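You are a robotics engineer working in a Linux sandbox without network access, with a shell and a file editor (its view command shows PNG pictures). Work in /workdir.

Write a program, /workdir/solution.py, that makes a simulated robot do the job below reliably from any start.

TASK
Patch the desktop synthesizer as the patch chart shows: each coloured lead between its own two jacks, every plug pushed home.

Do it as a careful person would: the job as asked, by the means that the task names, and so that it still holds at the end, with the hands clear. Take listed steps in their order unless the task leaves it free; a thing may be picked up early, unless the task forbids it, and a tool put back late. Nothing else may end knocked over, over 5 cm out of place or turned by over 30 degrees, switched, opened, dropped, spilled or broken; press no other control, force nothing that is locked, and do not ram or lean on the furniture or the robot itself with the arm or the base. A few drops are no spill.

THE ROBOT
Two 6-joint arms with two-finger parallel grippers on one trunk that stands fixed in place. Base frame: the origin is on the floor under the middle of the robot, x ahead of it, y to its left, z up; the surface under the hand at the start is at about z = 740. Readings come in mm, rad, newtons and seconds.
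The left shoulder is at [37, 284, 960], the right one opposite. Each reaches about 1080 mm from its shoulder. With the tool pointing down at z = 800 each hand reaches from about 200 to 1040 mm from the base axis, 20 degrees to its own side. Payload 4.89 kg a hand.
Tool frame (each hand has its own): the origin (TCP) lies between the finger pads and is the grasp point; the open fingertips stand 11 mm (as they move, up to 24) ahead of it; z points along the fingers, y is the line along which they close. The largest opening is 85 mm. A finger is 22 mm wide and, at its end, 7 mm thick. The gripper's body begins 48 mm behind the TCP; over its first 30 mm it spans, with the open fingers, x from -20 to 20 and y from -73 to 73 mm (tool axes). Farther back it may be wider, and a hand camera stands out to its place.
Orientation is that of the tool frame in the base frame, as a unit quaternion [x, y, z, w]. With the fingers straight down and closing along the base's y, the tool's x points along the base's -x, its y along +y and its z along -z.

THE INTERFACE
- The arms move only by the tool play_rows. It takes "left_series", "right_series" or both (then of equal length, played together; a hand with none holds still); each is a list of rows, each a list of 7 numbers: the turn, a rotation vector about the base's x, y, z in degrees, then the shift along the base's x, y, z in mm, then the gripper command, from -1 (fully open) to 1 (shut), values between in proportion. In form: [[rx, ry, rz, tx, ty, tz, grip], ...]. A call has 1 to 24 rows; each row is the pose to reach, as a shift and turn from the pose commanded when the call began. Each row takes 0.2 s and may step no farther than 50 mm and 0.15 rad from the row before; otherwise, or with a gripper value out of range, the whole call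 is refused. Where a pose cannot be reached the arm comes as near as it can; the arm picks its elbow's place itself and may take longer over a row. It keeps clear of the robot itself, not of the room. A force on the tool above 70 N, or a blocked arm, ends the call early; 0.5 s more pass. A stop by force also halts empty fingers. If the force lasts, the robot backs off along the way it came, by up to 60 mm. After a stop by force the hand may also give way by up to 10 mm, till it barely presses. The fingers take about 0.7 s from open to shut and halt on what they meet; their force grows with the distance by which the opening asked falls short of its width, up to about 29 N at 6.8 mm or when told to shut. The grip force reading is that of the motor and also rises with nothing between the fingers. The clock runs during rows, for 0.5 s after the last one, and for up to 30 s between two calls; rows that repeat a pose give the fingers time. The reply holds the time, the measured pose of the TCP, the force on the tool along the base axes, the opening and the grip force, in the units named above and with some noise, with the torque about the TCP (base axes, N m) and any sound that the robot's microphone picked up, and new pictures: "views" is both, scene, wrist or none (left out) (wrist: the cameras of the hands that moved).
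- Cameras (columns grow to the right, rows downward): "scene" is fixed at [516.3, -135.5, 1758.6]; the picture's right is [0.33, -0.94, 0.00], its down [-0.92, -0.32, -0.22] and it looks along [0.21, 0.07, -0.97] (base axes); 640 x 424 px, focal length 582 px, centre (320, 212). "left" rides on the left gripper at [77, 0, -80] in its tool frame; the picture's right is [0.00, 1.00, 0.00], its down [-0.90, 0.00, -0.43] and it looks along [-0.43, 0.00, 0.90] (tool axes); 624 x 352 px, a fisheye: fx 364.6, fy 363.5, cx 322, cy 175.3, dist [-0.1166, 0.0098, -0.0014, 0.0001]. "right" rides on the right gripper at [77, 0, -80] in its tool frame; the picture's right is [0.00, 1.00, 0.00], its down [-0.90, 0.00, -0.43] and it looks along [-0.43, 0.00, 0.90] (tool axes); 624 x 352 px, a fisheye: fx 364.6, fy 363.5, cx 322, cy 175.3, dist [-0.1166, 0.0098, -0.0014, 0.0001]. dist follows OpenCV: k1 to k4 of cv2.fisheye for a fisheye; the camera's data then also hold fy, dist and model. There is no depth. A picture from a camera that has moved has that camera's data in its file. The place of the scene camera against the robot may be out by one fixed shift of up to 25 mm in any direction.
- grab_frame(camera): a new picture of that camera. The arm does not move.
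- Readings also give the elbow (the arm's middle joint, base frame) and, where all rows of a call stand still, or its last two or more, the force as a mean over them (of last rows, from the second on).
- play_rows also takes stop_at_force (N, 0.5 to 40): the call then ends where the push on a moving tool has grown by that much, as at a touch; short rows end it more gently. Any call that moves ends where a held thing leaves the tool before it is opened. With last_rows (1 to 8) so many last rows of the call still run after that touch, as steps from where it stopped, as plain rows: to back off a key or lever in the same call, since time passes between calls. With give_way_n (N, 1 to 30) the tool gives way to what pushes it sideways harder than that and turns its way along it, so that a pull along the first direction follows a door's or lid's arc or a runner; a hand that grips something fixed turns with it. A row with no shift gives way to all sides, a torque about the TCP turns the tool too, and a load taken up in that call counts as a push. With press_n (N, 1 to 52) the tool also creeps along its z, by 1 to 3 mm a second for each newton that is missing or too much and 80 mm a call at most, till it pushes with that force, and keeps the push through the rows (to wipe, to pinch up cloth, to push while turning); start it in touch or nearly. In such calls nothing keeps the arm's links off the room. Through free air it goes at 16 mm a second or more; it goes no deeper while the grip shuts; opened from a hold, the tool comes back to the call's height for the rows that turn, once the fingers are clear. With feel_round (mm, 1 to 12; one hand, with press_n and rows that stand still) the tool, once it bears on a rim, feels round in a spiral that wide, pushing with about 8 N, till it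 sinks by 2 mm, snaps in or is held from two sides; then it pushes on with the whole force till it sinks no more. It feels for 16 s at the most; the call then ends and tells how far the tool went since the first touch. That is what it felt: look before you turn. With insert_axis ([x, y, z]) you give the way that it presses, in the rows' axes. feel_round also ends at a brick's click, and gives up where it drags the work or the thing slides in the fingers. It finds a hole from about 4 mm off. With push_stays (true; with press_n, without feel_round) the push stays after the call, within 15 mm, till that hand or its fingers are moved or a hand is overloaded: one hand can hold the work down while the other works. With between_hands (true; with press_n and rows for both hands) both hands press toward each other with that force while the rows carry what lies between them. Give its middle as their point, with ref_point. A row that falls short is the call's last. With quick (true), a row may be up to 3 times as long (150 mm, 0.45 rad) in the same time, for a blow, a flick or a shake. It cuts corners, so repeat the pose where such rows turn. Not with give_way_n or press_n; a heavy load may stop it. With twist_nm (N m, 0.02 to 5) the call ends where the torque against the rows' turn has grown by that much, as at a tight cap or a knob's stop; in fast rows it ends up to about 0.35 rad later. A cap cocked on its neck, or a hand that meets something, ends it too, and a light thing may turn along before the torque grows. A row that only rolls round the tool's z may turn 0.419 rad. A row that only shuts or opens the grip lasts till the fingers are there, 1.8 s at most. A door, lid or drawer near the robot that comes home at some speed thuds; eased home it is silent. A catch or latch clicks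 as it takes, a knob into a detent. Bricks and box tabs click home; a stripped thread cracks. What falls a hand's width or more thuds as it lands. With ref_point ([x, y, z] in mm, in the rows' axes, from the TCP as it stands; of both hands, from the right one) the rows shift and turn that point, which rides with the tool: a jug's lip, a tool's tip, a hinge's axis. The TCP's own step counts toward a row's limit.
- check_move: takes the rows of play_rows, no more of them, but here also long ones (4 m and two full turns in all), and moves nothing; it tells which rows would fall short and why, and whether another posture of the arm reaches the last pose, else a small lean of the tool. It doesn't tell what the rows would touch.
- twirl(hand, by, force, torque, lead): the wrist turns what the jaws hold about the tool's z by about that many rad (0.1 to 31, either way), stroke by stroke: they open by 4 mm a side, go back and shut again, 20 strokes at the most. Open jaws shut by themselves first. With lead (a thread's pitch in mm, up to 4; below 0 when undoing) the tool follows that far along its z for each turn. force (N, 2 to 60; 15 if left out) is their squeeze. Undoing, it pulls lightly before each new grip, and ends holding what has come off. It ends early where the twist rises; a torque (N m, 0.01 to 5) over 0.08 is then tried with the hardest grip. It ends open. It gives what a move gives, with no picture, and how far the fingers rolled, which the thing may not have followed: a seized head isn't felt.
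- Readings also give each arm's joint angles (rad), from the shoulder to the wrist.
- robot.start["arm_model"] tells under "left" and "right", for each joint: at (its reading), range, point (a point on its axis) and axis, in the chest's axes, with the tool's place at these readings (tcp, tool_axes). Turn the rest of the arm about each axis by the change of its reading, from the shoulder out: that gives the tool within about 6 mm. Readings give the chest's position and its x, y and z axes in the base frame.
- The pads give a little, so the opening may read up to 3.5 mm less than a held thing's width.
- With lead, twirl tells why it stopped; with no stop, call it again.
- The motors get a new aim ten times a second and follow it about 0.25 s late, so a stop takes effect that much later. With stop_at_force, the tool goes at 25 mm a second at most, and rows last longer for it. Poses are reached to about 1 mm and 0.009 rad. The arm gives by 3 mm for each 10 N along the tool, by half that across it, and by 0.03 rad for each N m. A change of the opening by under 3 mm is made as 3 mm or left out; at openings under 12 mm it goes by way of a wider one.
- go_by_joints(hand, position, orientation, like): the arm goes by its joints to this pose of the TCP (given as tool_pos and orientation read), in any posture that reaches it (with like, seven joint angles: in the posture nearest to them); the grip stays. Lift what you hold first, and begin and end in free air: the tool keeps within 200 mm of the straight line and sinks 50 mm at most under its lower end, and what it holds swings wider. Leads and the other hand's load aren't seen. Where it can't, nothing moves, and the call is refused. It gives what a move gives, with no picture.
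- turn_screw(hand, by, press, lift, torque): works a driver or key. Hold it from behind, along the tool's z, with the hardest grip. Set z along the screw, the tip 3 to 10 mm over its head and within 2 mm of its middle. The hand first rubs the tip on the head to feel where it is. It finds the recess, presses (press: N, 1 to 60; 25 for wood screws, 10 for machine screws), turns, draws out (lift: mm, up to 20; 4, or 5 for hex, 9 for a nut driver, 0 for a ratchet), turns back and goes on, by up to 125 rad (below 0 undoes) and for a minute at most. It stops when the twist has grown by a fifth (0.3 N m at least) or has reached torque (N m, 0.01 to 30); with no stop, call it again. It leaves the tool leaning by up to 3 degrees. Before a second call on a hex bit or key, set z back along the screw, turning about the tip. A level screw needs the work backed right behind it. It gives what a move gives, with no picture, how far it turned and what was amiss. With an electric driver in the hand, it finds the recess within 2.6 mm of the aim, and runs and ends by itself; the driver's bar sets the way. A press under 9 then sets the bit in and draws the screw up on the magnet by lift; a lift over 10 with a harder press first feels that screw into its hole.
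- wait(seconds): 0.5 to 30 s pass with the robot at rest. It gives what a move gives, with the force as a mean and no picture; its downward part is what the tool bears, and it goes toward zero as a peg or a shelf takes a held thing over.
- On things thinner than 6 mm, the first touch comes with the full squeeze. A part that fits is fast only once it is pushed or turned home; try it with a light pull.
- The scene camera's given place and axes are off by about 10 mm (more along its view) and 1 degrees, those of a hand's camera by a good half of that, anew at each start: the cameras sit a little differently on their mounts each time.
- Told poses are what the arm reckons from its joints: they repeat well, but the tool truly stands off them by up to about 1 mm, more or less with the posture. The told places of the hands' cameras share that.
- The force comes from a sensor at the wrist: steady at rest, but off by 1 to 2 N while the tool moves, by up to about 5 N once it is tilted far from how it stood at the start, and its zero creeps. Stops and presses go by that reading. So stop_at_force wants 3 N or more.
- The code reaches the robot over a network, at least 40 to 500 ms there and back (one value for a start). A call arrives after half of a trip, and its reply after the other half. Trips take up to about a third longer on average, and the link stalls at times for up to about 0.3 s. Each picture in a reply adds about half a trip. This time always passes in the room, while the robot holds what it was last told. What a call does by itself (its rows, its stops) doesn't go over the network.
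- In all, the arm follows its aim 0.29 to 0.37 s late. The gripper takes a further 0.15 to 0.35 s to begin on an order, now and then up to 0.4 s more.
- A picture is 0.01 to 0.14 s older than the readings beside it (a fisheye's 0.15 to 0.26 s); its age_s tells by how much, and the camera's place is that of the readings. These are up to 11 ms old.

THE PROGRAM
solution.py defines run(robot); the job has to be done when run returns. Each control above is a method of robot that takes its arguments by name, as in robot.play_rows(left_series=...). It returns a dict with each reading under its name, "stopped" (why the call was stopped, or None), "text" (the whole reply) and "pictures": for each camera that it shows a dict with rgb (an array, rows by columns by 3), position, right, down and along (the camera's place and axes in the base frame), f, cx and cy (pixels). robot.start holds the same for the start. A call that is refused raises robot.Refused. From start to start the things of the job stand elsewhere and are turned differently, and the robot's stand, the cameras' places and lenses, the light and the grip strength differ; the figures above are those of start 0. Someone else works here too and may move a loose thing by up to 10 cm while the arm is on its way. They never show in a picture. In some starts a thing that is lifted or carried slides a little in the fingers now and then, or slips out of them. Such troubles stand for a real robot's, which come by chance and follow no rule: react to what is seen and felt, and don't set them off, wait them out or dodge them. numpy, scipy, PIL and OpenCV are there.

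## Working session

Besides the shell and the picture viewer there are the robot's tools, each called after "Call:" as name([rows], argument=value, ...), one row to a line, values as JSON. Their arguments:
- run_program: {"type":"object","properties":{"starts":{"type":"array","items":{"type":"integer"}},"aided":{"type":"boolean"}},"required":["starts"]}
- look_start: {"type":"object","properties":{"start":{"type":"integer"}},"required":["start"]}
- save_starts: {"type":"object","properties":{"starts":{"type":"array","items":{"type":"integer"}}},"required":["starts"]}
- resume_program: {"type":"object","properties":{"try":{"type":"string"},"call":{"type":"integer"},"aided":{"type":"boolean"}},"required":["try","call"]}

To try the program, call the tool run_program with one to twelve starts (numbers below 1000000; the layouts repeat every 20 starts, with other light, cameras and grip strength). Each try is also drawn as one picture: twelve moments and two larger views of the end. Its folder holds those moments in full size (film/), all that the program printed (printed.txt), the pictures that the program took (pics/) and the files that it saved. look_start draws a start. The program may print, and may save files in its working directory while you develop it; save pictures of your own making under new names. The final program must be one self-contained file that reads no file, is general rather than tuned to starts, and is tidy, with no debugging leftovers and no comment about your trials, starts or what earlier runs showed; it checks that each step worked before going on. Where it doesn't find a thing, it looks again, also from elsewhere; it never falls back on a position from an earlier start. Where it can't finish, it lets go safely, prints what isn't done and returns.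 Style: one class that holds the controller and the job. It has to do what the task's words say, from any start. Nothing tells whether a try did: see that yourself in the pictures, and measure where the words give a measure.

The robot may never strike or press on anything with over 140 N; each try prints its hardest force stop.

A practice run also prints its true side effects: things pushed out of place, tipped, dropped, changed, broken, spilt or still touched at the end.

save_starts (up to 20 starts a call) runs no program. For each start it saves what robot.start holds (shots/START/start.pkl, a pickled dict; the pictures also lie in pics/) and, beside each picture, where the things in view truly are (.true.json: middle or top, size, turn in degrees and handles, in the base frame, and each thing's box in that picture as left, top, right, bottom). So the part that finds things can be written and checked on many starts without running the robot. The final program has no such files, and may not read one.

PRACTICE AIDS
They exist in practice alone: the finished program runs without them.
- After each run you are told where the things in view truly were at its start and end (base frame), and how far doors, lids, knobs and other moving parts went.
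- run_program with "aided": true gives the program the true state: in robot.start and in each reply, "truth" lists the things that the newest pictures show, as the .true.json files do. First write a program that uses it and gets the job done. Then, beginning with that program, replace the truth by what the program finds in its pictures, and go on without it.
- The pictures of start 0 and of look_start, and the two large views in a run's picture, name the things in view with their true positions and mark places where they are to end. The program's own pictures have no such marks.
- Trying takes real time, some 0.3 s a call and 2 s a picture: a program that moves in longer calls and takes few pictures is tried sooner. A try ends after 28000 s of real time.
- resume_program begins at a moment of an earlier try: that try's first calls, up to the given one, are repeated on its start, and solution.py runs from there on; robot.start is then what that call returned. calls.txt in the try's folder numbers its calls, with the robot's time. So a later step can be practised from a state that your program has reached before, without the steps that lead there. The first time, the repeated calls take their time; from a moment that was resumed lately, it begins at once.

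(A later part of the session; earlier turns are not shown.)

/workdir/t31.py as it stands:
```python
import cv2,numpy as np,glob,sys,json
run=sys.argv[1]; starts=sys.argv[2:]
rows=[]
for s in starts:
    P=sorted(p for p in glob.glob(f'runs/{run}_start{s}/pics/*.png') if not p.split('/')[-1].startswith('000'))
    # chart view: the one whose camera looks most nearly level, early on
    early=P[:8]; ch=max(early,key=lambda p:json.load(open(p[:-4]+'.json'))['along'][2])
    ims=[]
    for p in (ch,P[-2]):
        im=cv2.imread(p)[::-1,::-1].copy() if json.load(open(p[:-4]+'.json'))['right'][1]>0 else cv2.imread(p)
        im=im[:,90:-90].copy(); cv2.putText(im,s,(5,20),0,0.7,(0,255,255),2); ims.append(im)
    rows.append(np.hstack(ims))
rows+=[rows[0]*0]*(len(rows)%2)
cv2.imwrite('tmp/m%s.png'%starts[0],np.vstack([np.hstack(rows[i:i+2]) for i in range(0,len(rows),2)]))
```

View /workdir/tmp/m140.png

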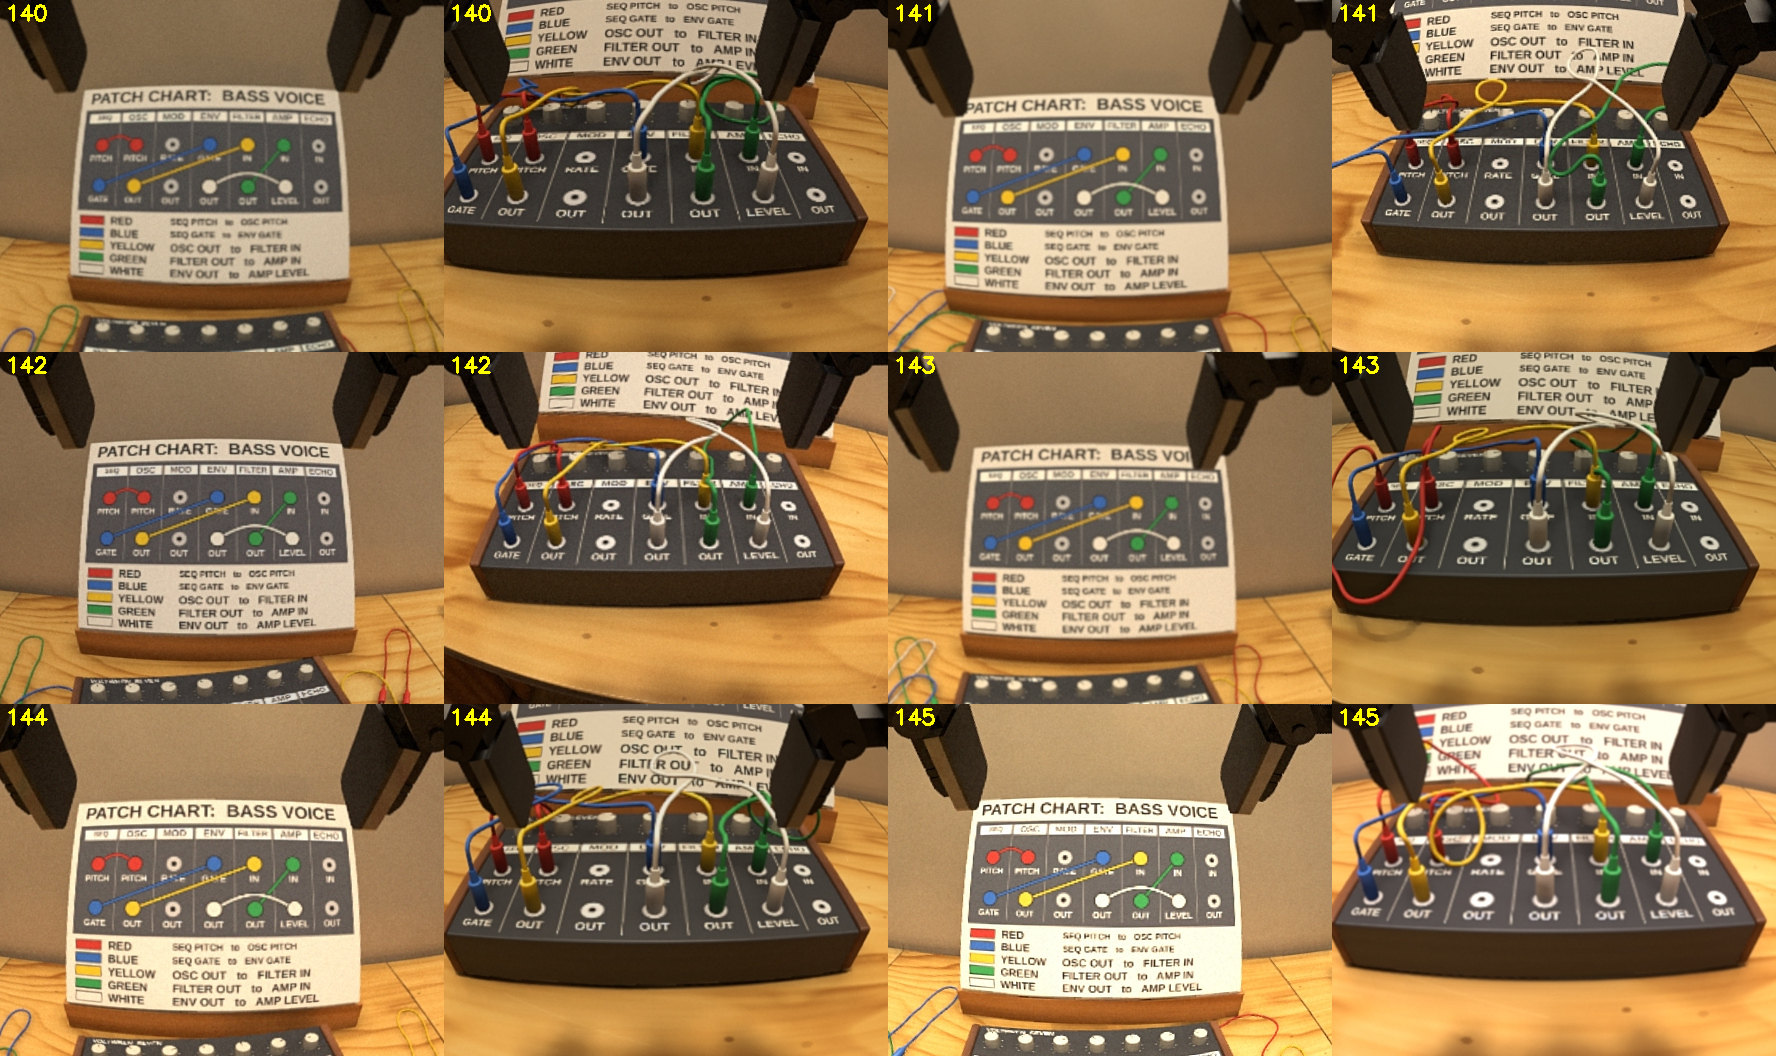

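View /workdir/tmp/m146.png

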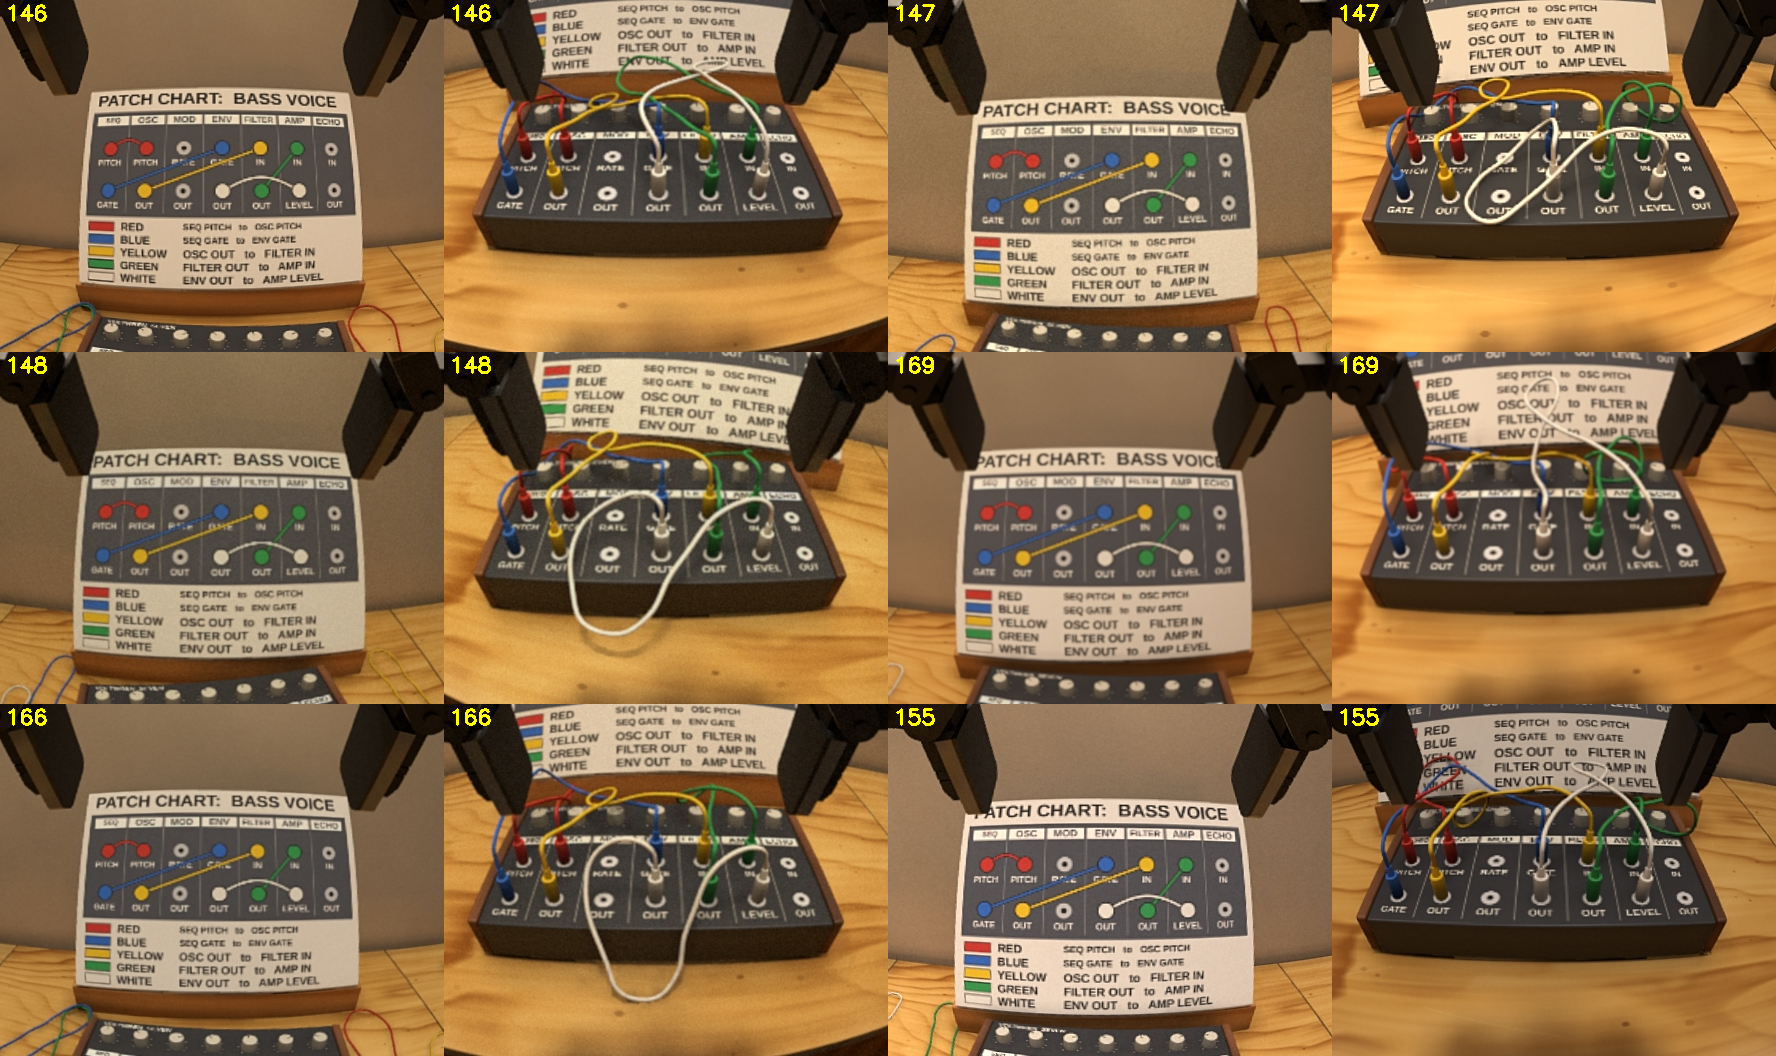

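Call:
run_program(starts=[150,151,152,153,154,156,157,158,159,186,189,175], aided=false)

```text
start 150: the program ran to its end; ended at 1339 s after 487 calls; force stops 0; side effects: none; picture: runs/035_start150/film.png
truly, at the start (base frame, mm): red synth lead middle [754.0, -267.0, 742.0]; red mini plug middle [653.0, -255.0, 746.0], turned 110.0 degrees; red mini plug middle [666.0, -293.0, 746.0], turned 110.0 degrees; blue synth lead middle [747.0, 231.0, 743.0]; blue mini plug middle [630.0, 270.0, 746.0], turned 76.0 degrees; blue mini plug middle [633.0, 238.0, 746.0], turned 81.0 degrees; yellow synth lead middle [665.0, -323.0, 742.0]; yellow mini plug middle [558.0, -265.0, 746.0], turned 79.0 degrees; yellow mini plug middle [550.0, -305.0, 746.0], turned 79.0 degrees; green synth lead middle [689.0, 188.0, 742.0]; green mini plug middle [569.0, 194.0, 746.0], turned 92.0 degrees; green mini plug middle [574.0, 155.0, 746.0], turned 97.0 degrees; white synth lead middle [654.0, 306.0, 742.0]; white mini plug middle [541.0, 344.0, 746.0], turned 81.0 degrees; white mini plug middle [535.0, 305.0, 746.0], turned 81.0 degrees; valve middle [581.0, 470.0, 791.0], turned -90.0 degrees
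truly, at the end (base frame, mm): red synth lead middle [583.0, 63.0, 822.0]; red mini plug middle [631.0, 91.0, 800.0], turned -15.0 degrees; red mini plug middle [631.0, 49.0, 800.0], turned 91.0 degrees; blue synth lead middle [658.0, 55.0, 823.0]; blue mini plug middle [583.0, 91.0, 800.0], turned 85.0 degrees; blue mini plug middle [632.0, -34.0, 800.0], turned 86.0 degrees; yellow synth lead middle [665.0, 11.0, 825.0]; yellow mini plug middle [583.0, 49.0, 800.0], turned 13.0 degrees; yellow mini plug middle [632.0, -76.0, 800.0], turned 95.0 degrees; green synth lead middle [667.0, -51.0, 826.0]; green mini plug middle [584.0, -77.0, 800.0], turned 93.0 degrees; green mini plug middle [633.0, -119.0, 800.0], turned 160.0 degrees; white synth lead middle [656.0, -75.0, 844.0]; white mini plug middle [584.0, -119.0, 800.0], turned 69.0 degrees; white mini plug middle [584.0, -35.0, 800.0], turned 90.0 degrees; valve middle [511.0, 470.0, 791.0], turned -90.0 degrees
All leads are patched.

start 151: the program ran to its end; ended at 1199 s after 462 calls; force stops 0; side effects: none; picture: runs/035_start151/film.png
truly, at the start (base frame, mm): red synth lead middle [788.0, -263.0, 742.0]; red mini plug middle [680.0, -211.0, 746.0], turned 74.0 degrees; red mini plug middle [669.0, -250.0, 746.0], turned 74.0 degrees; blue synth lead middle [687.0, 305.0, 742.0]; blue mini plug middle [568.0, 316.0, 746.0], turned 94.0 degrees; blue mini plug middle [571.0, 277.0, 746.0], turned 94.0 degrees; yellow synth lead middle [661.0, -210.0, 742.0]; yellow mini plug middle [544.0, -230.0, 746.0], turned 110.0 degrees; yellow mini plug middle [557.0, -268.0, 746.0], turned 110.0 degrees; green synth lead middle [700.0, 206.0, 742.0]; green mini plug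 middle [585.0, 239.0, 746.0], turned 83.0 degrees; green mini plug middle [580.0, 199.0, 746.0], turned 83.0 degrees; white synth lead middle [659.0, 372.0, 742.0]; white mini plug middle [542.0, 400.0, 746.0], turned 86.0 degrees; white mini plug middle [539.0, 360.0, 746.0], turned 86.0 degrees; valve middle [511.0, 520.0, 791.0], turned -90.0 degrees
truly, at the end (base frame, mm): red synth lead middle [688.0, 91.0, 812.0]; red mini plug middle [617.0, 110.0, 800.0], turned 21.0 degrees; red mini plug middle [618.0, 68.0, 800.0], turned 95.0 degrees; blue synth lead middle [659.0, 71.0, 819.0]; blue mini plug middle [619.0, -16.0, 800.0], turned 95.0 degrees; blue mini plug middle [569.0, 109.0, 800.0], turned -80.0 degrees; yellow synth lead middle [653.0, 30.0, 826.0]; yellow mini plug middle [570.0, 67.0, 800.0], turned -55.0 degrees; yellow mini plug middle [620.0, -58.0, 800.0], turned 97.0 degrees; green synth lead middle [653.0, -97.0, 827.0]; green mini plug middle [572.0, -59.0, 800.0], turned 93.0 degrees; green mini plug middle [620.0, -100.0, 800.0], turned -49.0 degrees; white synth lead middle [626.0, -88.0, 845.0]; white mini plug middle [571.0, -17.0, 800.0], turned 89.0 degrees; white mini plug middle [572.0, -101.0, 800.0], turned -79.0 degrees; valve middle [581.0, 520.0, 791.0], turned -90.0 degrees
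All leads are patched.

start 152: the program ran to its end; ended at 1218 s after 468 calls; force stops 0; side effects: none; picture: runs/035_start152/film.png
truly, at the start (base frame, mm): red synth lead middle [876.0, -298.0, 742.0]; red mini plug middle [761.0, -264.0, 746.0], turned 84.0 degrees; red mini plug middle [757.0, -304.0, 746.0], turned 84.0 degrees; blue synth lead middle [852.0, 236.0, 742.0]; blue mini plug middle [733.0, 249.0, 746.0], turned 93.0 degrees; blue mini plug middle [735.0, 209.0, 746.0], turned 93.0 degrees; yellow synth lead middle [751.0, -341.0, 742.0]; yellow mini plug middle [632.0, -329.0, 746.0], turned 94.0 degrees; yellow mini plug middle [635.0, -369.0, 746.0], turned 94.0 degrees; green synth lead middle [763.0, 192.0, 742.0]; green mini plug middle [642.0, 194.0, 746.0], turned 124.0 degrees; green mini plug middle [665.0, 161.0, 746.0], turned 124.0 degrees; white synth lead middle [760.0, 294.0, 742.0]; white mini plug middle [641.0, 292.0, 746.0], turned 101.0 degrees; white mini plug middle [648.0, 252.0, 746.0], turned 101.0 degrees; desktop synthesizer middle [735.0, -59.0, 772.0], turned -94.0 degrees
truly, at the end (base frame, mm): red synth lead middle [800.0, 39.0, 813.0]; red mini plug middle [731.0, 67.0, 800.0], turned -49.0 degrees; red mini plug middle [728.0, 25.0, 800.0], turned 88.0 degrees; blue synth lead middle [752.0, 35.0, 832.0]; blue mini plug middle [683.0, 70.0, 800.0], turned -57.0 degrees; blue mini plug middle [723.0, -58.0, 800.0], turned 86.0 degrees; yellow synth lead middle [760.0, -17.0, 842.0]; yellow mini plug middle [720.0, -100.0, 800.0], turned 86.0 degrees; yellow mini plug middle [681.0, 29.0, 800.0], turned -130.0 degrees; green synth lead middle [761.0, -139.0, 822.0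]; green mini plug middle [717.0, -142.0, 800.0], turned 91.0 degrees; green mini plug middle [672.0, -97.0, 800.0], turned 86.0 degrees; white synth lead middle [743.0, -101.0, 846.0]; white mini plug middle [669.0, -139.0, 800.0], turned 77.0 degrees; white mini plug middle [675.0, -55.0, 800.0], turned 82.0 degrees; valve middle [611.0, 470.0, 791.0], turned -90.0 degrees
All leads are patched.

start 153: the program ran to its end; ended at 1540 s after 536 calls; force stops 0; side effects: none; picture: runs/035_start153/film.png
truly, at the start (base frame, mm): red synth lead middle [797.0, -346.0, 742.0]; red mini plug middle [685.0, -303.0, 746.0], turned 79.0 degrees; red mini plug middle [677.0, -343.0, 746.0], turned 79.0 degrees; blue synth lead middle [940.0, 210.0, 742.0]; blue mini plug middle [826.0, 240.0, 746.0], turned 85.0 degrees; blue mini plug middle [819.0, 193.0, 746.0], turned 92.0 degrees; yellow synth lead middle [878.0, -405.0, 742.0]; yellow mini plug middle [762.0, -378.0, 746.0], turned 86.0 degrees; yellow mini plug middle [760.0, -418.0, 746.0], turned 87.0 degrees; green synth lead middle [853.0, 177.0, 743.0]; green mini plug middle [736.0, 139.0, 746.0], turned 116.0 degrees; green mini plug middle [762.0, 107.0, 746.0], turned 116.0 degrees; white synth lead middle [768.0, 232.0, 742.0]; white mini plug middle [653.0, 264.0, 746.0], turned 84.0 degrees; white mini plug middle [649.0, 224.0, 746.0], turned 84.0 degrees; valve middle [661.0, 420.0, 791.0], turned -90.0 degrees
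truly, at the end (base frame, mm): red synth lead middle [832.0, 13.0, 811.0]; red mini plug middle [761.0, 22.0, 800.0], turned -39.0 degrees; red mini plug middle [766.0, -19.0, 800.0], turned 102.0 degrees; blue synth lead middle [807.0, -12.0, 818.0]; blue mini plug middle [776.0, -103.0, 800.0], turned 94.0 degrees; blue mini plug middle [713.0, 17.0, 800.0], turned -107.0 degrees; yellow synth lead middle [805.0, -53.0, 822.0]; yellow mini plug middle [718.0, -25.0, 800.0], turned -13.0 degrees; yellow mini plug middle [781.0, -144.0, 800.0], turned 95.0 degrees; green synth lead middle [809.0, -119.0, 846.0]; green mini plug middle [733.0, -150.0, 800.0], turned 101.0 degrees; green mini plug middle [786.0, -186.0, 800.0], turned 116.0 degrees; white synth lead middle [799.0, -157.0, 837.0]; white mini plug middle [728.0, -109.0, 800.0], turned 95.0 degrees; white mini plug middle [739.0, -192.0, 800.0], turned -73.0 degrees; brass thumb nut middle [676.0, 597.0, 905.0], turned -90.0 degrees
Trouble: the fingers met something beside the blue plug.
Trouble: the fingers met something beside the white plug.
Trouble: the fingers met something beside the white plug.
Trouble: the fingers met something beside the white plug.
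All leads are patched.

start 154: the program ran to its end; ended at 1278 s after 458 calls; force stops 0; side effects: none; picture: runs/035_start154/film.png
truly, at the start (base frame, mm): red synth lead middle [831.0, -348.0, 743.0]; red mini plug middle [737.0, -273.0, 746.0], turned 61.0 degrees; red mini plug middle [718.0, -308.0, 746.0], turned 61.0 degrees; blue synth lead middle [847.0, 207.0, 742.0]; blue mini plug middle [727.0, 214.0, 746.0], turned 96.0 degrees; blue mini plug middle [731.0, 175.0, 746.0], turned 96.0 degrees; yellow synth lead middle [681.0, -320.0, 742.0]; yellow mini plug middle [564.0, -297.0, 746.0], turned 88.0 degrees; yellow mini plug middle [563.0, -337.0, 746.0], turned 88.0 degrees; green synth lead middle [719.0, 149.0, 746.0]; green mini plug middle [624.0, 209.0, 746.0], turned 55.0 degrees; green mini plug middle [601.0, 177.0, 746.0], turned 55.0 degrees; white synth lead middle [731.0, 331.0, 742.0]; white mini plug middle [613.0, 350.0, 746.0], turned 90.0 degrees; white mini plug middle [613.0, 310.0, 746.0], turned 90.0 degrees; valve middle [561.0, 470.0, 791.0], turned -90.0 degrees
truly, at the end (base frame, mm): red synth lead middle [717.0, 39.0, 811.0]; red mini plug middle [653.0, 24.0, 800.0], turned 103.0 degrees; red mini plug middle [646.0, 66.0, 800.0], turned 115.0 degrees; blue synth lead middle [690.0, 32.0, 827.0]; blue mini plug middle [599.0, 58.0, 800.0], turned 117.0 degrees; blue mini plug middle [666.0, -59.0, 800.0], turned 98.0 degrees; yellow synth lead middle [694.0, -12.0, 830.0]; yellow mini plug middle [673.0, -100.0, 800.0], turned 102.0 degrees; yellow mini plug middle [605.0, 17.0, 800.0], turned 142.0 degrees; green synth lead middle [715.0, -126.0, 832.0]; green mini plug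 middle [625.0, -108.0, 800.0], turned 113.0 degrees; green mini plug middle [679.0, -142.0, 800.0], turned 152.0 degrees; white synth lead middle [693.0, -88.0, 846.0]; white mini plug middle [632.0, -149.0, 800.0], turned 157.0 degrees; white mini plug middle [619.0, -66.0, 800.0], turned 101.0 degrees; valve middle [561.0, 470.0, 791.0], turned -90.0 degrees
Trouble: the fingers met something beside the red plug.
All leads are patched.

start 156: the program ran to its end; ended at 1338 s after 469 calls; force stops 0; side effects: none; picture: runs/035_start156/film.png
truly, at the start (base frame, mm): red synth lead middle [831.0, -341.0, 742.0]; red mini plug middle [715.0, -310.0, 746.0], turned 85.0 degrees; red mini plug middle [711.0, -350.0, 746.0], turned 85.0 degrees; blue synth lead middle [816.0, 273.0, 744.0]; blue mini plug middle [706.0, 224.0, 746.0], turned 124.0 degrees; blue mini plug middle [729.0, 191.0, 746.0], turned 124.0 degrees; yellow synth lead middle [736.0, -369.0, 742.0]; yellow mini plug middle [616.0, -352.0, 746.0], turned 118.0 degrees; yellow mini plug middle [635.0, -388.0, 746.0], turned 118.0 degrees; green synth lead middle [846.0, 115.0, 742.0]; green mini plug middle [747.0, 129.0, 746.0], turned 82.0 degrees; green mini plug middle [742.0, 89.0, 746.0], turned 82.0 degrees; white synth lead middle [759.0, 237.0, 742.0]; white mini plug middle [642.0, 211.0, 746.0], turned 112.0 degrees; white mini plug middle [657.0, 174.0, 746.0], turned 112.0 degrees; valve middle [611.0, 420.0, 791.0], turned -90.0 degrees
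truly, at the end (base frame, mm): red synth lead middle [812.0, 6.0, 812.0]; red mini plug middle [744.0, 21.0, 800.0], turned -16.0 degrees; red mini plug middle [740.0, -20.0, 800.0], turned 92.0 degrees; blue synth lead middle [784.0, -31.0, 820.0]; blue mini plug middle [696.0, 26.0, 800.0], turned 107.0 degrees; blue mini plug middle [732.0, -104.0, 800.0], turned 74.0 degrees; yellow synth lead middle [715.0, -53.0, 827.0]; yellow mini plug middle [692.0, -16.0, 800.0], turned -91.0 degrees; yellow mini plug middle [728.0, -146.0, 800.0], turned 85.0 degrees; green synth lead middle [721.0, -112.0, 842.0]; green mini plug middle [680.0, -141.0, 800.0], turned 86.0 degrees; green mini plug middle [724.0, -188.0, 800.0], turned 82.0 degrees; white synth lead middle [744.0, -147.0, 872.0]; white mini plug middle [676.0, -183.0, 800.0], turned 67.0 degrees; white mini plug middle [684.0, -100.0, 800.0], turned 86.0 degrees; valve middle [611.0, 420.0, 791.0], turned -90.0 degrees
All leads are patched.

start 157: the program ran to its end; ended at 1285 s after 486 calls; force stops 0; side effects: none; picture: runs/035_start157/film.png
truly, at the start (base frame, mm): red synth lead middle [664.0, -130.0, 742.0]; red mini plug middle [547.0, -102.0, 746.0], turned 87.0 degrees; red mini plug middle [545.0, -142.0, 746.0], turned 87.0 degrees; blue synth lead middle [803.0, 338.0, 742.0]; blue mini plug middle [683.0, 331.0, 746.0], turned 103.0 degrees; blue mini plug middle [692.0, 292.0, 746.0], turned 103.0 degrees; yellow synth lead middle [814.0, -289.0, 742.0]; yellow mini plug middle [695.0, -280.0, 746.0], turned 95.0 degrees; yellow mini plug middle [698.0, -320.0, 746.0], turned 95.0 degrees; green synth lead middle [823.0, 243.0, 742.0]; green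 mini plug middle [704.0, 244.0, 746.0], turned 98.0 degrees; green mini plug middle [710.0, 205.0, 746.0], turned 99.0 degrees; white synth lead middle [701.0, 355.0, 742.0]; white mini plug middle [599.0, 329.0, 746.0], turned 91.0 degrees; white mini plug middle [599.0, 289.0, 746.0], turned 91.0 degrees; valve middle [631.0, 520.0, 791.0], turned -90.0 degrees
truly, at the end (base frame, mm): red synth lead middle [779.0, 37.0, 819.0]; red mini plug middle [710.0, 32.0, 800.0], turned 81.0 degrees; red mini plug middle [715.0, 74.0, 800.0], turned 75.0 degrees; blue synth lead middle [756.0, 24.0, 826.0]; blue mini plug middle [667.0, 79.0, 800.0], turned 94.0 degrees; blue mini plug middle [700.0, -51.0, 800.0], turned 80.0 degrees; yellow synth lead middle [741.0, -11.0, 830.0]; yellow mini plug middle [662.0, 38.0, 800.0], turned -31.0 degrees; yellow mini plug middle [695.0, -93.0, 800.0], turned 84.0 degrees; green synth lead middle [721.0, -138.0, 828.0]; green mini plug middle [647.0, -87.0, 800.0], turned 76.0 degrees; green mini plug middle [690.0, -135.0, 800.0], turned -54.0 degrees; white synth lead middle [701.0, -110.0, 848.0]; white mini plug middle [652.0, -46.0, 800.0], turned 78.0 degrees; white mini plug middle [642.0, -129.0, 800.0], turned -159.0 degrees; valve middle [561.0, 520.0, 791.0], turned -90.0 degrees
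All leads are patched.

start 158: the program ran to its end; ended at 1436 s after 483 calls; force stops 0; side effects: none; picture: runs/035_start158/film.png
truly, at the start (base frame, mm): red synth lead middle [848.0, -305.0, 742.0]; red mini plug middle [729.0, -288.0, 746.0], turned 91.0 degrees; red mini plug middle [730.0, -328.0, 746.0], turned 91.0 degrees; blue synth lead middle [937.0, 218.0, 743.0]; blue mini plug middle [817.0, 215.0, 746.0], turned 101.0 degrees; blue mini plug middle [826.0, 176.0, 746.0], turned 102.0 degrees; yellow synth lead middle [940.0, -428.0, 742.0]; yellow mini plug middle [835.0, -371.0, 746.0], turned 71.0 degrees; yellow mini plug middle [822.0, -408.0, 746.0], turned 71.0 degrees; green synth lead middle [857.0, 178.0, 744.0]; green mini plug middle [738.0, 163.0, 746.0], turned 103.0 degrees; green mini plug middle [750.0, 126.0, 746.0], turned 107.0 degrees; white synth lead middle [788.0, 186.0, 742.0]; white mini plug middle [687.0, 250.0, 746.0], turned 69.0 degrees; white mini plug middle [671.0, 213.0, 746.0], turned 67.0 degrees; valve middle [661.0, 420.0, 791.0], turned -90.0 degrees
truly, at the end (base frame, mm): red synth lead middle [886.0, 22.0, 819.0]; red mini plug middle [819.0, 29.0, 800.0], turned -52.0 degrees; red mini plug middle [817.0, -13.0, 800.0], turned 93.0 degrees; blue synth lead middle [853.0, -14.0, 823.0]; blue mini plug middle [771.0, 32.0, 800.0], turned -15.0 degrees; blue mini plug middle [812.0, -96.0, 800.0], turned 93.0 degrees; yellow synth lead middle [849.0, -53.0, 822.0]; yellow mini plug middle [769.0, -10.0, 800.0], turned -20.0 degrees; yellow mini plug middle [809.0, -138.0, 800.0], turned 90.0 degrees; green synth lead middle [851.0, -145.0, 818.0]; green mini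 plug middle [807.0, -180.0, 800.0], turned 127.0 degrees; green mini plug middle [761.0, -136.0, 800.0], turned 88.0 degrees; white synth lead middle [832.0, -138.0, 848.0]; white mini plug middle [759.0, -178.0, 800.0], turned -33.0 degrees; white mini plug middle [764.0, -94.0, 800.0], turned 87.0 degrees; brass thumb nut middle [676.0, 597.0, 905.0], turned -90.0 degrees
All leads are patched.

start 159: the program ran to its end; ended at 1214 s after 439 calls; force stops 0; side effects: none; picture: runs/035_start159/film.png
truly, at the start (base frame, mm): red synth lead middle [854.0, -320.0, 742.0]; red mini plug middle [734.0, -315.0, 746.0], turned 97.0 degrees; red mini plug middle [740.0, -355.0, 746.0], turned 97.0 degrees; blue synth lead middle [826.0, 214.0, 742.0]; blue mini plug middle [707.0, 224.0, 746.0], turned 95.0 degrees; blue mini plug middle [710.0, 184.0, 746.0], turned 95.0 degrees; yellow synth lead middle [844.0, -411.0, 742.0]; yellow mini plug middle [726.0, -388.0, 746.0], turned 89.0 degrees; yellow mini plug middle [725.0, -428.0, 746.0], turned 89.0 degrees; green synth lead middle [858.0, 127.0, 742.0]; green mini plug middle [740.0, 145.0, 746.0], turned 91.0 degrees; green mini plug middle [741.0, 105.0, 746.0], turned 91.0 degrees; white synth lead middle [861.0, 283.0, 742.0]; white mini plug middle [743.0, 305.0, 746.0], turned 89.0 degrees; white mini plug middle [742.0, 265.0, 746.0], turned 89.0 degrees; valve middle [661.0, 420.0, 791.0], turned -90.0 degrees
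truly, at the end (base frame, mm): red synth lead middle [883.0, 12.0, 822.0]; red mini plug middle [818.0, 30.0, 800.0], turned -49.0 degrees; red mini plug middle [808.0, -11.0, 800.0], turned 83.0 degrees; blue synth lead middle [849.0, -14.0, 832.0]; blue mini plug middle [788.0, -92.0, 800.0], turned 79.0 degrees; blue mini plug middle [771.0, 41.0, 800.0], turned -117.0 degrees; yellow synth lead middle [824.0, -53.0, 830.0]; yellow mini plug middle [761.0, 1.0, 800.0], turned -42.0 degrees; yellow mini plug middle [778.0, -133.0, 800.0], turned 77.0 degrees; green synth lead middle [817.0, -161.0, 824.0]; green mini plug middle [731.0, -122.0, 800.0], turned 78.0 degrees; green mini plug middle [768.0, -174.0, 800.0], turned -81.0 degrees; white synth lead middle [795.0, -143.0, 846.0]; white mini plug middle [741.0, -81.0, 800.0], turned 78.0 degrees; white mini plug middle [722.0, -163.0, 800.0], turned -110.0 degrees; valve middle [661.0, 420.0, 791.0], turned -90.0 degrees
All leads are patched.

start 186: the program ran to its end; ended at 1907 s after 594 calls; force stops 0; side effects: none; picture: runs/035_start186/film.png
truly, at the start (base frame, mm): red synth lead middle [823.0, -274.0, 742.0]; red mini plug middle [707.0, -253.0, 746.0], turned 91.0 degrees; red mini plug middle [708.0, -293.0, 746.0], turned 91.0 degrees; blue synth lead middle [827.0, 200.0, 745.0]; blue mini plug middle [741.0, 279.0, 746.0], turned 62.0 degrees; blue mini plug middle [715.0, 247.0, 746.0], turned 58.0 degrees; yellow synth lead middle [723.0, -367.0, 742.0]; yellow mini plug middle [626.0, -297.0, 746.0], turned 64.0 degrees; yellow mini plug middle [608.0, -333.0, 746.0], turned 64.0 degrees; green synth lead middle [816.0, 160.0, 745.0]; green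 mini plug middle [698.0, 187.0, 746.0], turned 80.0 degrees; green mini plug middle [699.0, 151.0, 746.0], turned 80.0 degrees; white synth lead middle [712.0, 293.0, 742.0]; white mini plug middle [617.0, 306.0, 746.0], turned 58.0 degrees; white mini plug middle [596.0, 272.0, 746.0], turned 58.0 degrees; valve middle [611.0, 470.0, 791.0], turned -90.0 degrees
truly, at the end (base frame, mm): red synth lead middle [802.0, 63.0, 813.0]; red mini plug middle [732.0, 87.0, 800.0], turned 4.0 degrees; red mini plug middle [730.0, 45.0, 801.0], turned 85.0 degrees; blue synth lead middle [777.0, 35.0, 824.0]; blue mini plug middle [684.0, 89.0, 800.0], turned 111.0 degrees; blue mini plug middle [726.0, -39.0, 800.0], turned 99.0 degrees; yellow synth lead middle [763.0, 2.0, 823.0]; yellow mini plug middle [682.0, 47.0, 800.0], turned -28.0 degrees; yellow mini plug middle [724.0, -81.0, 800.0], turned 82.0 degrees; green synth lead middle [747.0, -53.0, 837.0]; green mini plug middle [676.0, -79.0, 800.0], turned 93.0 degrees; green mini plug middle [723.0, -123.0, 800.0], turned -20.0 degrees; white synth lead middle [651.0, -44.0, 797.0]; white mini plug middle [674.0, -121.0, 800.0], turned 114.0 degrees; white mini plug middle [678.0, -37.0, 800.0], turned 87.0 degrees; brass thumb nut middle [626.0, 647.0, 905.0], turned -90.0 degrees
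Trouble: no green plug can be found.
Trouble: no green plug can be found.
Trouble: no green plug can be found.
Trouble: no green plug can be found.
Trouble: the fingers met something beside the green plug.
Trouble: the fingers met something beside the green plug.
All leads are patched.

start 189: the program ran to its end; ended at 2018 s after 693 calls; force stops 0; side effects: none; picture: runs/035_start189/film.png
truly, at the start (base frame, mm): red synth lead middle [716.0, -159.0, 742.0]; red mini plug middle [596.0, -152.0, 746.0], turned 96.0 degrees; red mini plug middle [601.0, -191.0, 746.0], turned 96.0 degrees; blue synth lead middle [728.0, 345.0, 743.0]; blue mini plug middle [610.0, 327.0, 746.0], turned 109.0 degrees; blue mini plug middle [623.0, 289.0, 746.0], turned 109.0 degrees; yellow synth lead middle [711.0, -287.0, 742.0]; yellow mini plug middle [596.0, -256.0, 746.0], turned 85.0 degrees; yellow mini plug middle [592.0, -296.0, 746.0], turned 85.0 degrees; green synth lead middle [790.0, 192.0, 742.0]; green mini plug middle [693.0, 263.0, 746.0], turned 63.0 degrees; green mini plug middle [675.0, 227.0, 746.0], turned 63.0 degrees; white synth lead middle [819.0, 348.0, 743.0]; white mini plug middle [704.0, 380.0, 746.0], turned 83.0 degrees; white mini plug middle [700.0, 340.0, 746.0], turned 84.0 degrees; valve middle [611.0, 520.0, 791.0], turned -90.0 degrees
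truly, at the end (base frame, mm): red synth lead middle [843.0, 142.0, 818.0]; red mini plug middle [781.0, 136.0, 800.0], turned 56.0 degrees; red mini plug middle [779.0, 94.0, 800.0], turned 87.0 degrees; blue synth lead middle [758.0, 130.0, 828.0]; blue mini plug middle [733.0, 139.0, 800.0], turned 114.0 degrees; blue mini plug middle [774.0, 10.0, 800.0], turned 97.0 degrees; yellow synth lead middle [810.0, 48.0, 826.0]; yellow mini plug middle [771.0, -32.0, 800.0], turned 90.0 degrees; yellow mini plug middle [731.0, 97.0, 800.0], turned 128.0 degrees; green synth lead middle [801.0, -74.0, 828.0]; green mini plug middle [724.0, -29.0, 800.0], turned 82.0 degrees; green mini plug middle [769.0, -74.0, 800.0], turned -53.0 degrees; white synth lead middle [772.0, -71.0, 837.0]; white mini plug middle [721.0, -71.0, 800.0], turned 95.0 degrees; white mini plug middle [726.0, 13.0, 800.0], turned -85.0 degrees; valve middle [611.0, 520.0, 791.0], turned -90.0 degrees
Trouble: the fingers met something beside the blue plug.
Trouble: the fingers met something beside the blue plug.
Trouble: the fingers met something beside the white plug.
Trouble: the white plug has moved.
Trouble: the fingers met something beside the white plug.
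Trouble: the fingers met something beside the white plug.
Trouble: the fingers met something beside the white plug.
Trouble: the fingers didn't close on the white plug alone.
All leads are patched.

start 175: the program ran to its end; ended at 1412 s after 537 calls; force stops 0; side effects: none; picture: runs/035_start175/film.png
truly, at the start (base frame, mm): red synth lead middle [679.0, -211.0, 742.0]; red mini plug middle [564.0, -242.0, 746.0], turned 115.0 degrees; red mini plug middle [580.0, -278.0, 746.0], turned 115.0 degrees; blue synth lead middle [666.0, 90.0, 742.0]; blue mini plug middle [549.0, 115.0, 746.0], turned 87.0 degrees; blue mini plug middle [547.0, 75.0, 746.0], turned 87.0 degrees; yellow synth lead middle [692.0, -371.0, 742.0]; yellow mini plug middle [572.0, -365.0, 746.0], turned 97.0 degrees; yellow mini plug middle [577.0, -404.0, 746.0], turned 97.0 degrees; green synth lead middle [836.0, 90.0, 742.0]; green mini plug middle [719.0, 97.0, 746.0], turned 90.0 degrees; green mini plug middle [719.0, 57.0, 746.0], turned 90.0 degrees; white synth lead middle [836.0, 227.0, 742.0]; white mini plug middle [719.0, 254.0, 746.0], turned 87.0 degrees; white mini plug middle [717.0, 214.0, 746.0], turned 87.0 degrees; valve middle [561.0, 370.0, 791.0], turned -90.0 degrees
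truly, at the end (base frame, mm): red synth lead middle [800.0, -38.0, 834.0]; red mini plug middle [730.0, -63.0, 800.0], turned 97.0 degrees; red mini plug middle [732.0, -21.0, 800.0], turned 62.0 degrees; blue synth lead middle [777.0, -62.0, 841.0]; blue mini plug middle [684.0, -18.0, 800.0], turned 163.0 degrees; blue mini plug middle [725.0, -146.0, 800.0], turned 91.0 degrees; yellow synth lead middle [752.0, -101.0, 833.0]; yellow mini plug middle [682.0, -60.0, 800.0], turned -25.0 degrees; yellow mini plug middle [723.0, -188.0, 800.0], turned 88.0 degrees; green synth lead middle [732.0, -250.0, 827.0]; green mini plug middle [675.0, -186.0, 800.0], turned 77.0 degrees; green mini plug middle [721.0, -230.0, 800.0], turned -51.0 degrees; white synth lead middle [745.0, -187.0, 852.0]; white mini plug middle [673.0, -228.0, 800.0], turned 100.0 degrees; white mini plug middle [678.0, -144.0, 800.0], turned 87.0 degrees; valve middle [561.0, 370.0, 791.0], turned -90.0 degrees
All leads are patched.
```

```bash
cd /workdir && python3 t31.py 035 150 151 152 153 154 156; python3 t31.py 035 157 158 159 186 189 175; ls runs/035_start186; ls runs/035_start186/pics | wc -l; head -5 runs/035_start186/calls.txt; cat runs/035_start186/printed.txt; cat t32.py; ls runs/035_start186/film
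```

```text
calls.txt
film
film.png
pics
printed.txt
solution.py
356
1 2.7 s play_rows
2 6.4 s play_rows
3 10.2 s play_rows
4 14.1 s play_rows
5 17.5 s play_rows
Trouble: no green plug can be found.
Trouble: no green plug can be found.
Trouble: no green plug can be found.
Trouble: no green plug can be found.
Trouble: the fingers met something beside the green plug.
Trouble: the fingers met something beside the green plug.
All leads are patched.
import cv2,numpy as np,sys,glob
ims=[]
for n in sys.argv[1:]:
    if '_' in n: d='runs/'+n; continue
    im=cv2.imread(glob.glob(f'{d}/pics/{int(n):03d}_*.png')[0]); cv2.putText(im,d[-3:]+':'+n,(5,20),0,0.6,(0,255,255),2); ims.append(im[:352,:624])
ims+=[ims[0]*0]*(-len(ims)%3)
cv2.imwrite('tmp/a.png',np.vstack([np.hstack(ims[i:i+3]) for i in range(0,len(ims),3)]))
00_0s.png
01_66s.png
02_119s.png
03_204s.png
04_290s.png
05_458s.png
06_639s.png
07_929s.png
08_1091s.png
09_1354s.png
10_1583s.png
11_1907s.png
```

View /workdir/runs/035_start186/film.png

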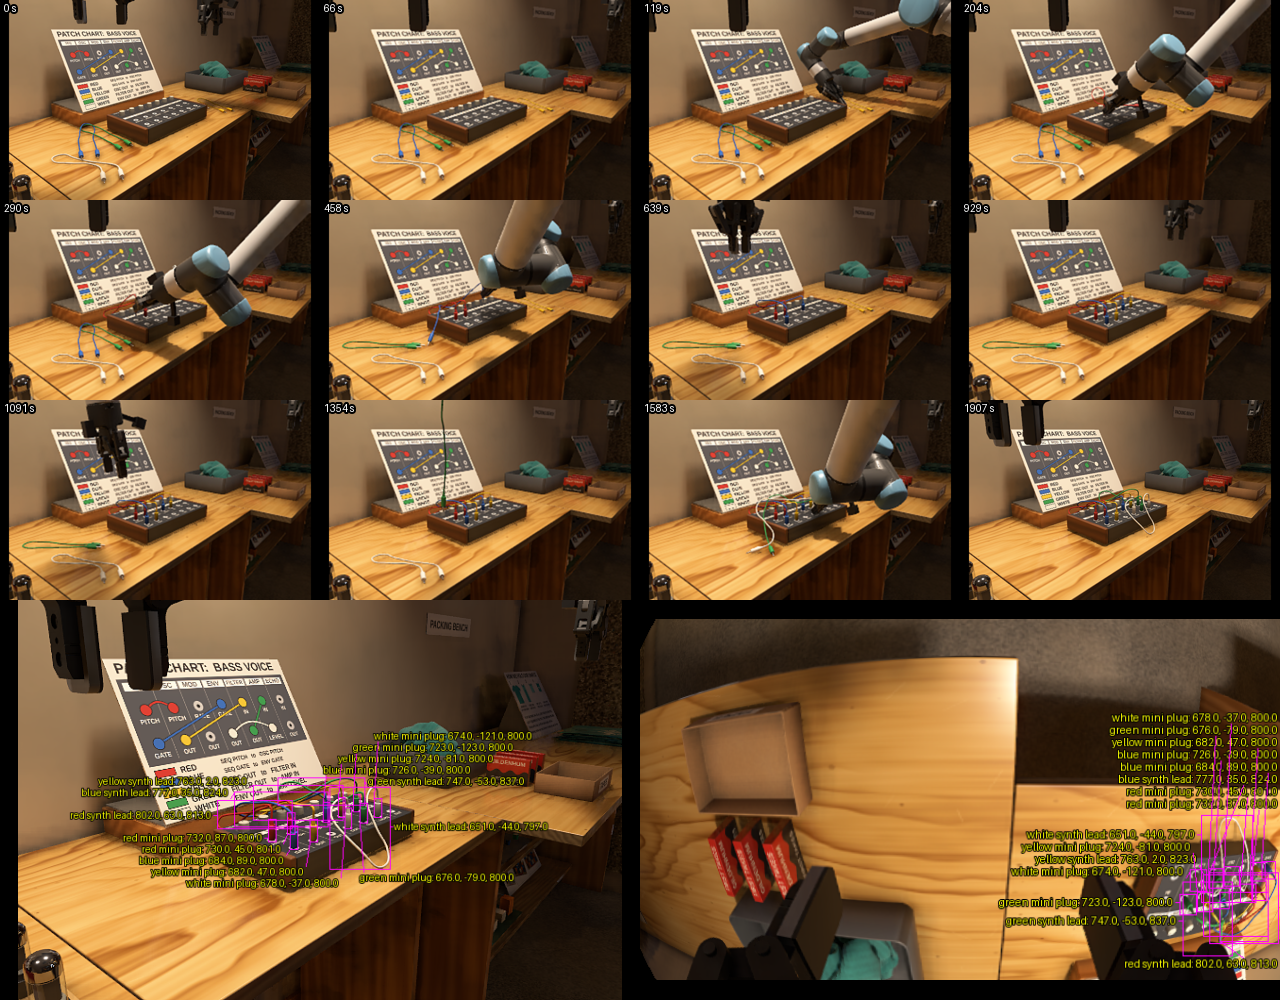

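```bash
cd /workdir && awk '$2>130 && $2<330' runs/035_start186/calls.txt | tr '\n' ';' | sed 's/ s play_rows//g'; echo; ls runs/035_start186/pics/*.png | sed 's/.*\///' | tr '\n' ' '; cat runs/035_start186/pics/020_*.json; grep -h "seat z" runs/*/notes.txt | awk '{print $4}' | sort | uniq -c
```

```text
31 132.0;32 140.2;33 145.1;34 146.4;35 150.1;36 152.9;37 155.2;38 158.6;39 166.8;40 173.8;41 175.5;42 177.6;43 179.8;44 181.1;45 183.1;46 184.6;47 186.2;48 188.1;49 189.6;50 191.2;51 193.3;52 195.1;53 196.8;54 198.6;55 200.4;56 202.2;57 204.0;58 205.7;59 207.6;60 209.3;61 211.2;62 213.0;63 215.4;64 217.1;65 220.2;66 227.8;67 230.6;68 233.9;69 237.6;70 243.7;71 247.7;72 252.2;73 254.3;74 256.2;75 258.7;76 261.0;77 267.3;78 273.6;79 274.9;80 282.7;81 285.0;82 287.5;83 289.9;84 292.0;85 293.4;86 295.4;87 296.8;88 298.4;89 300.3;90 301.9;91 303.4;92 305.6;93 307.3;94 309.0;95 310.9;96 312.6;97 314.3;98 316.2;99 317.9;100 319.6;101 321.6;102 323.3;103 325.3;104 327.1;105 329.4;
000_left.png 000_right.png 000_scene.png 002_left.png 004_left.png 005_left.png 007_left.png 008_left.png 010_left.png 013_right.png 014_right.png 016_right.png 017_right.png 019_right.png 020_right.png 022_right.png 025_left.png 026_left.png 028_left.png 031_right.png 032_right.png 034_right.png 035_right.png 037_right.png 038_right.png 060_right.png 091_right.png 092_right.png 093_right.png 094_right.png 096_right.png 097_right.png 109_right.png 142_left.png 143_left.png 144_left.png 145_left.png 147_left.png 148_left.png 149_left.png 151_left.png 170_left.png 198_left.png 199_left.png 200_left.png 201_left.png 202_left.png 203_left.png 204_left.png 207_left.png 217_left.png 247_right.png 248_right.png 249_right.png 250_right.png 251_right.png 252_right.png 261_right.png 286_right.png 287_right.png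 289_right.png 290_right.png 291_right.png 292_right.png 293_right.png 294_right.png 306_right.png 332_left.png 333_left.png 335_left.png 336_left.png 337_left.png 338_left.png 339_left.png 340_left.png 341_left.png 344_right.png 345_right.png 346_right.png 350_left.png 351_left.png 352_left.png 353_left.png 356_right.png 357_right.png 358_right.png 361_left.png 362_left.png 363_left.png 365_left.png 366_left.png 367_left.png 368_left.png 371_right.png 372_right.png 373_right.png 376_left.png 377_left.png 378_left.png 379_left.png 381_left.png 382_left.png 383_left.png 386_right.png 387_right.png 388_right.png 391_left.png 392_left.png 393_left.png 394_left.png 395_left.png 396_left.png 398_left.png 401_right.png 402_right.png 403_right.png 406_left.png 407_left.png 408_left.png 409_left.png 410_left.png 411_left.png 412_left.png 413_left.png 419_left.png 420_left.png 421_left.png 422_left.png 423_left.png 424_left.png 425_left.png 426_left.png 427_left.png 432_left.png 433_left.png 435_left.png 436_left.png 437_left.png 438_left.png 439_left.png 450_left.png 451_left.png 452_left.png 453_left.png 455_left.png 456_left.png 477_left.png 500_left.png 501_left.png 502_left.png 503_left.png 504_left.png 505_left.png 506_left.png 508_left.png 526_left.png 552_left.png 553_left.png 554_left.png 555_left.png 556_left.png 559_left.png 570_left.png 600_right.png 601_right.png 602_right.png 603_right.png 607_left.png 608_left.png 609_left.png 610_left.png 611_left.png 613_left.png 623_left.png 651_right.png 652_right.png 653_right.png 654_right.png {"position": [657.2, -224.9, 1054.2], "right": [0.0279, 0.9584, -0.2843], "down": [0.9954, -0.0005, 0.0961], "along": [0.0919, -0.2856, -0.9539], "f": 364.6, "cx": 322.0, "cy": 175.3, "fy": 363.5, "dist": [-0.1166, 0.0098, -0.0014, 0.0001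], "model": "fisheye", "age_s": 0.251}    697 800.00
      6 802.00
```

```bash
cd /workdir && cat > solution.py <<'EOF'
def run(robot):
    print(robot.start['text'][:700])
    for cam in ('scene','right'):
        r=robot.grab_frame(camera=cam)
        for x in r['truth']:
            if 'red mini' in x['name'] or 'synthesizer' in x['name']: print(cam,x['name'],x['centre'],x.get('tilt'))
EOF
```

```text
(no output)
```

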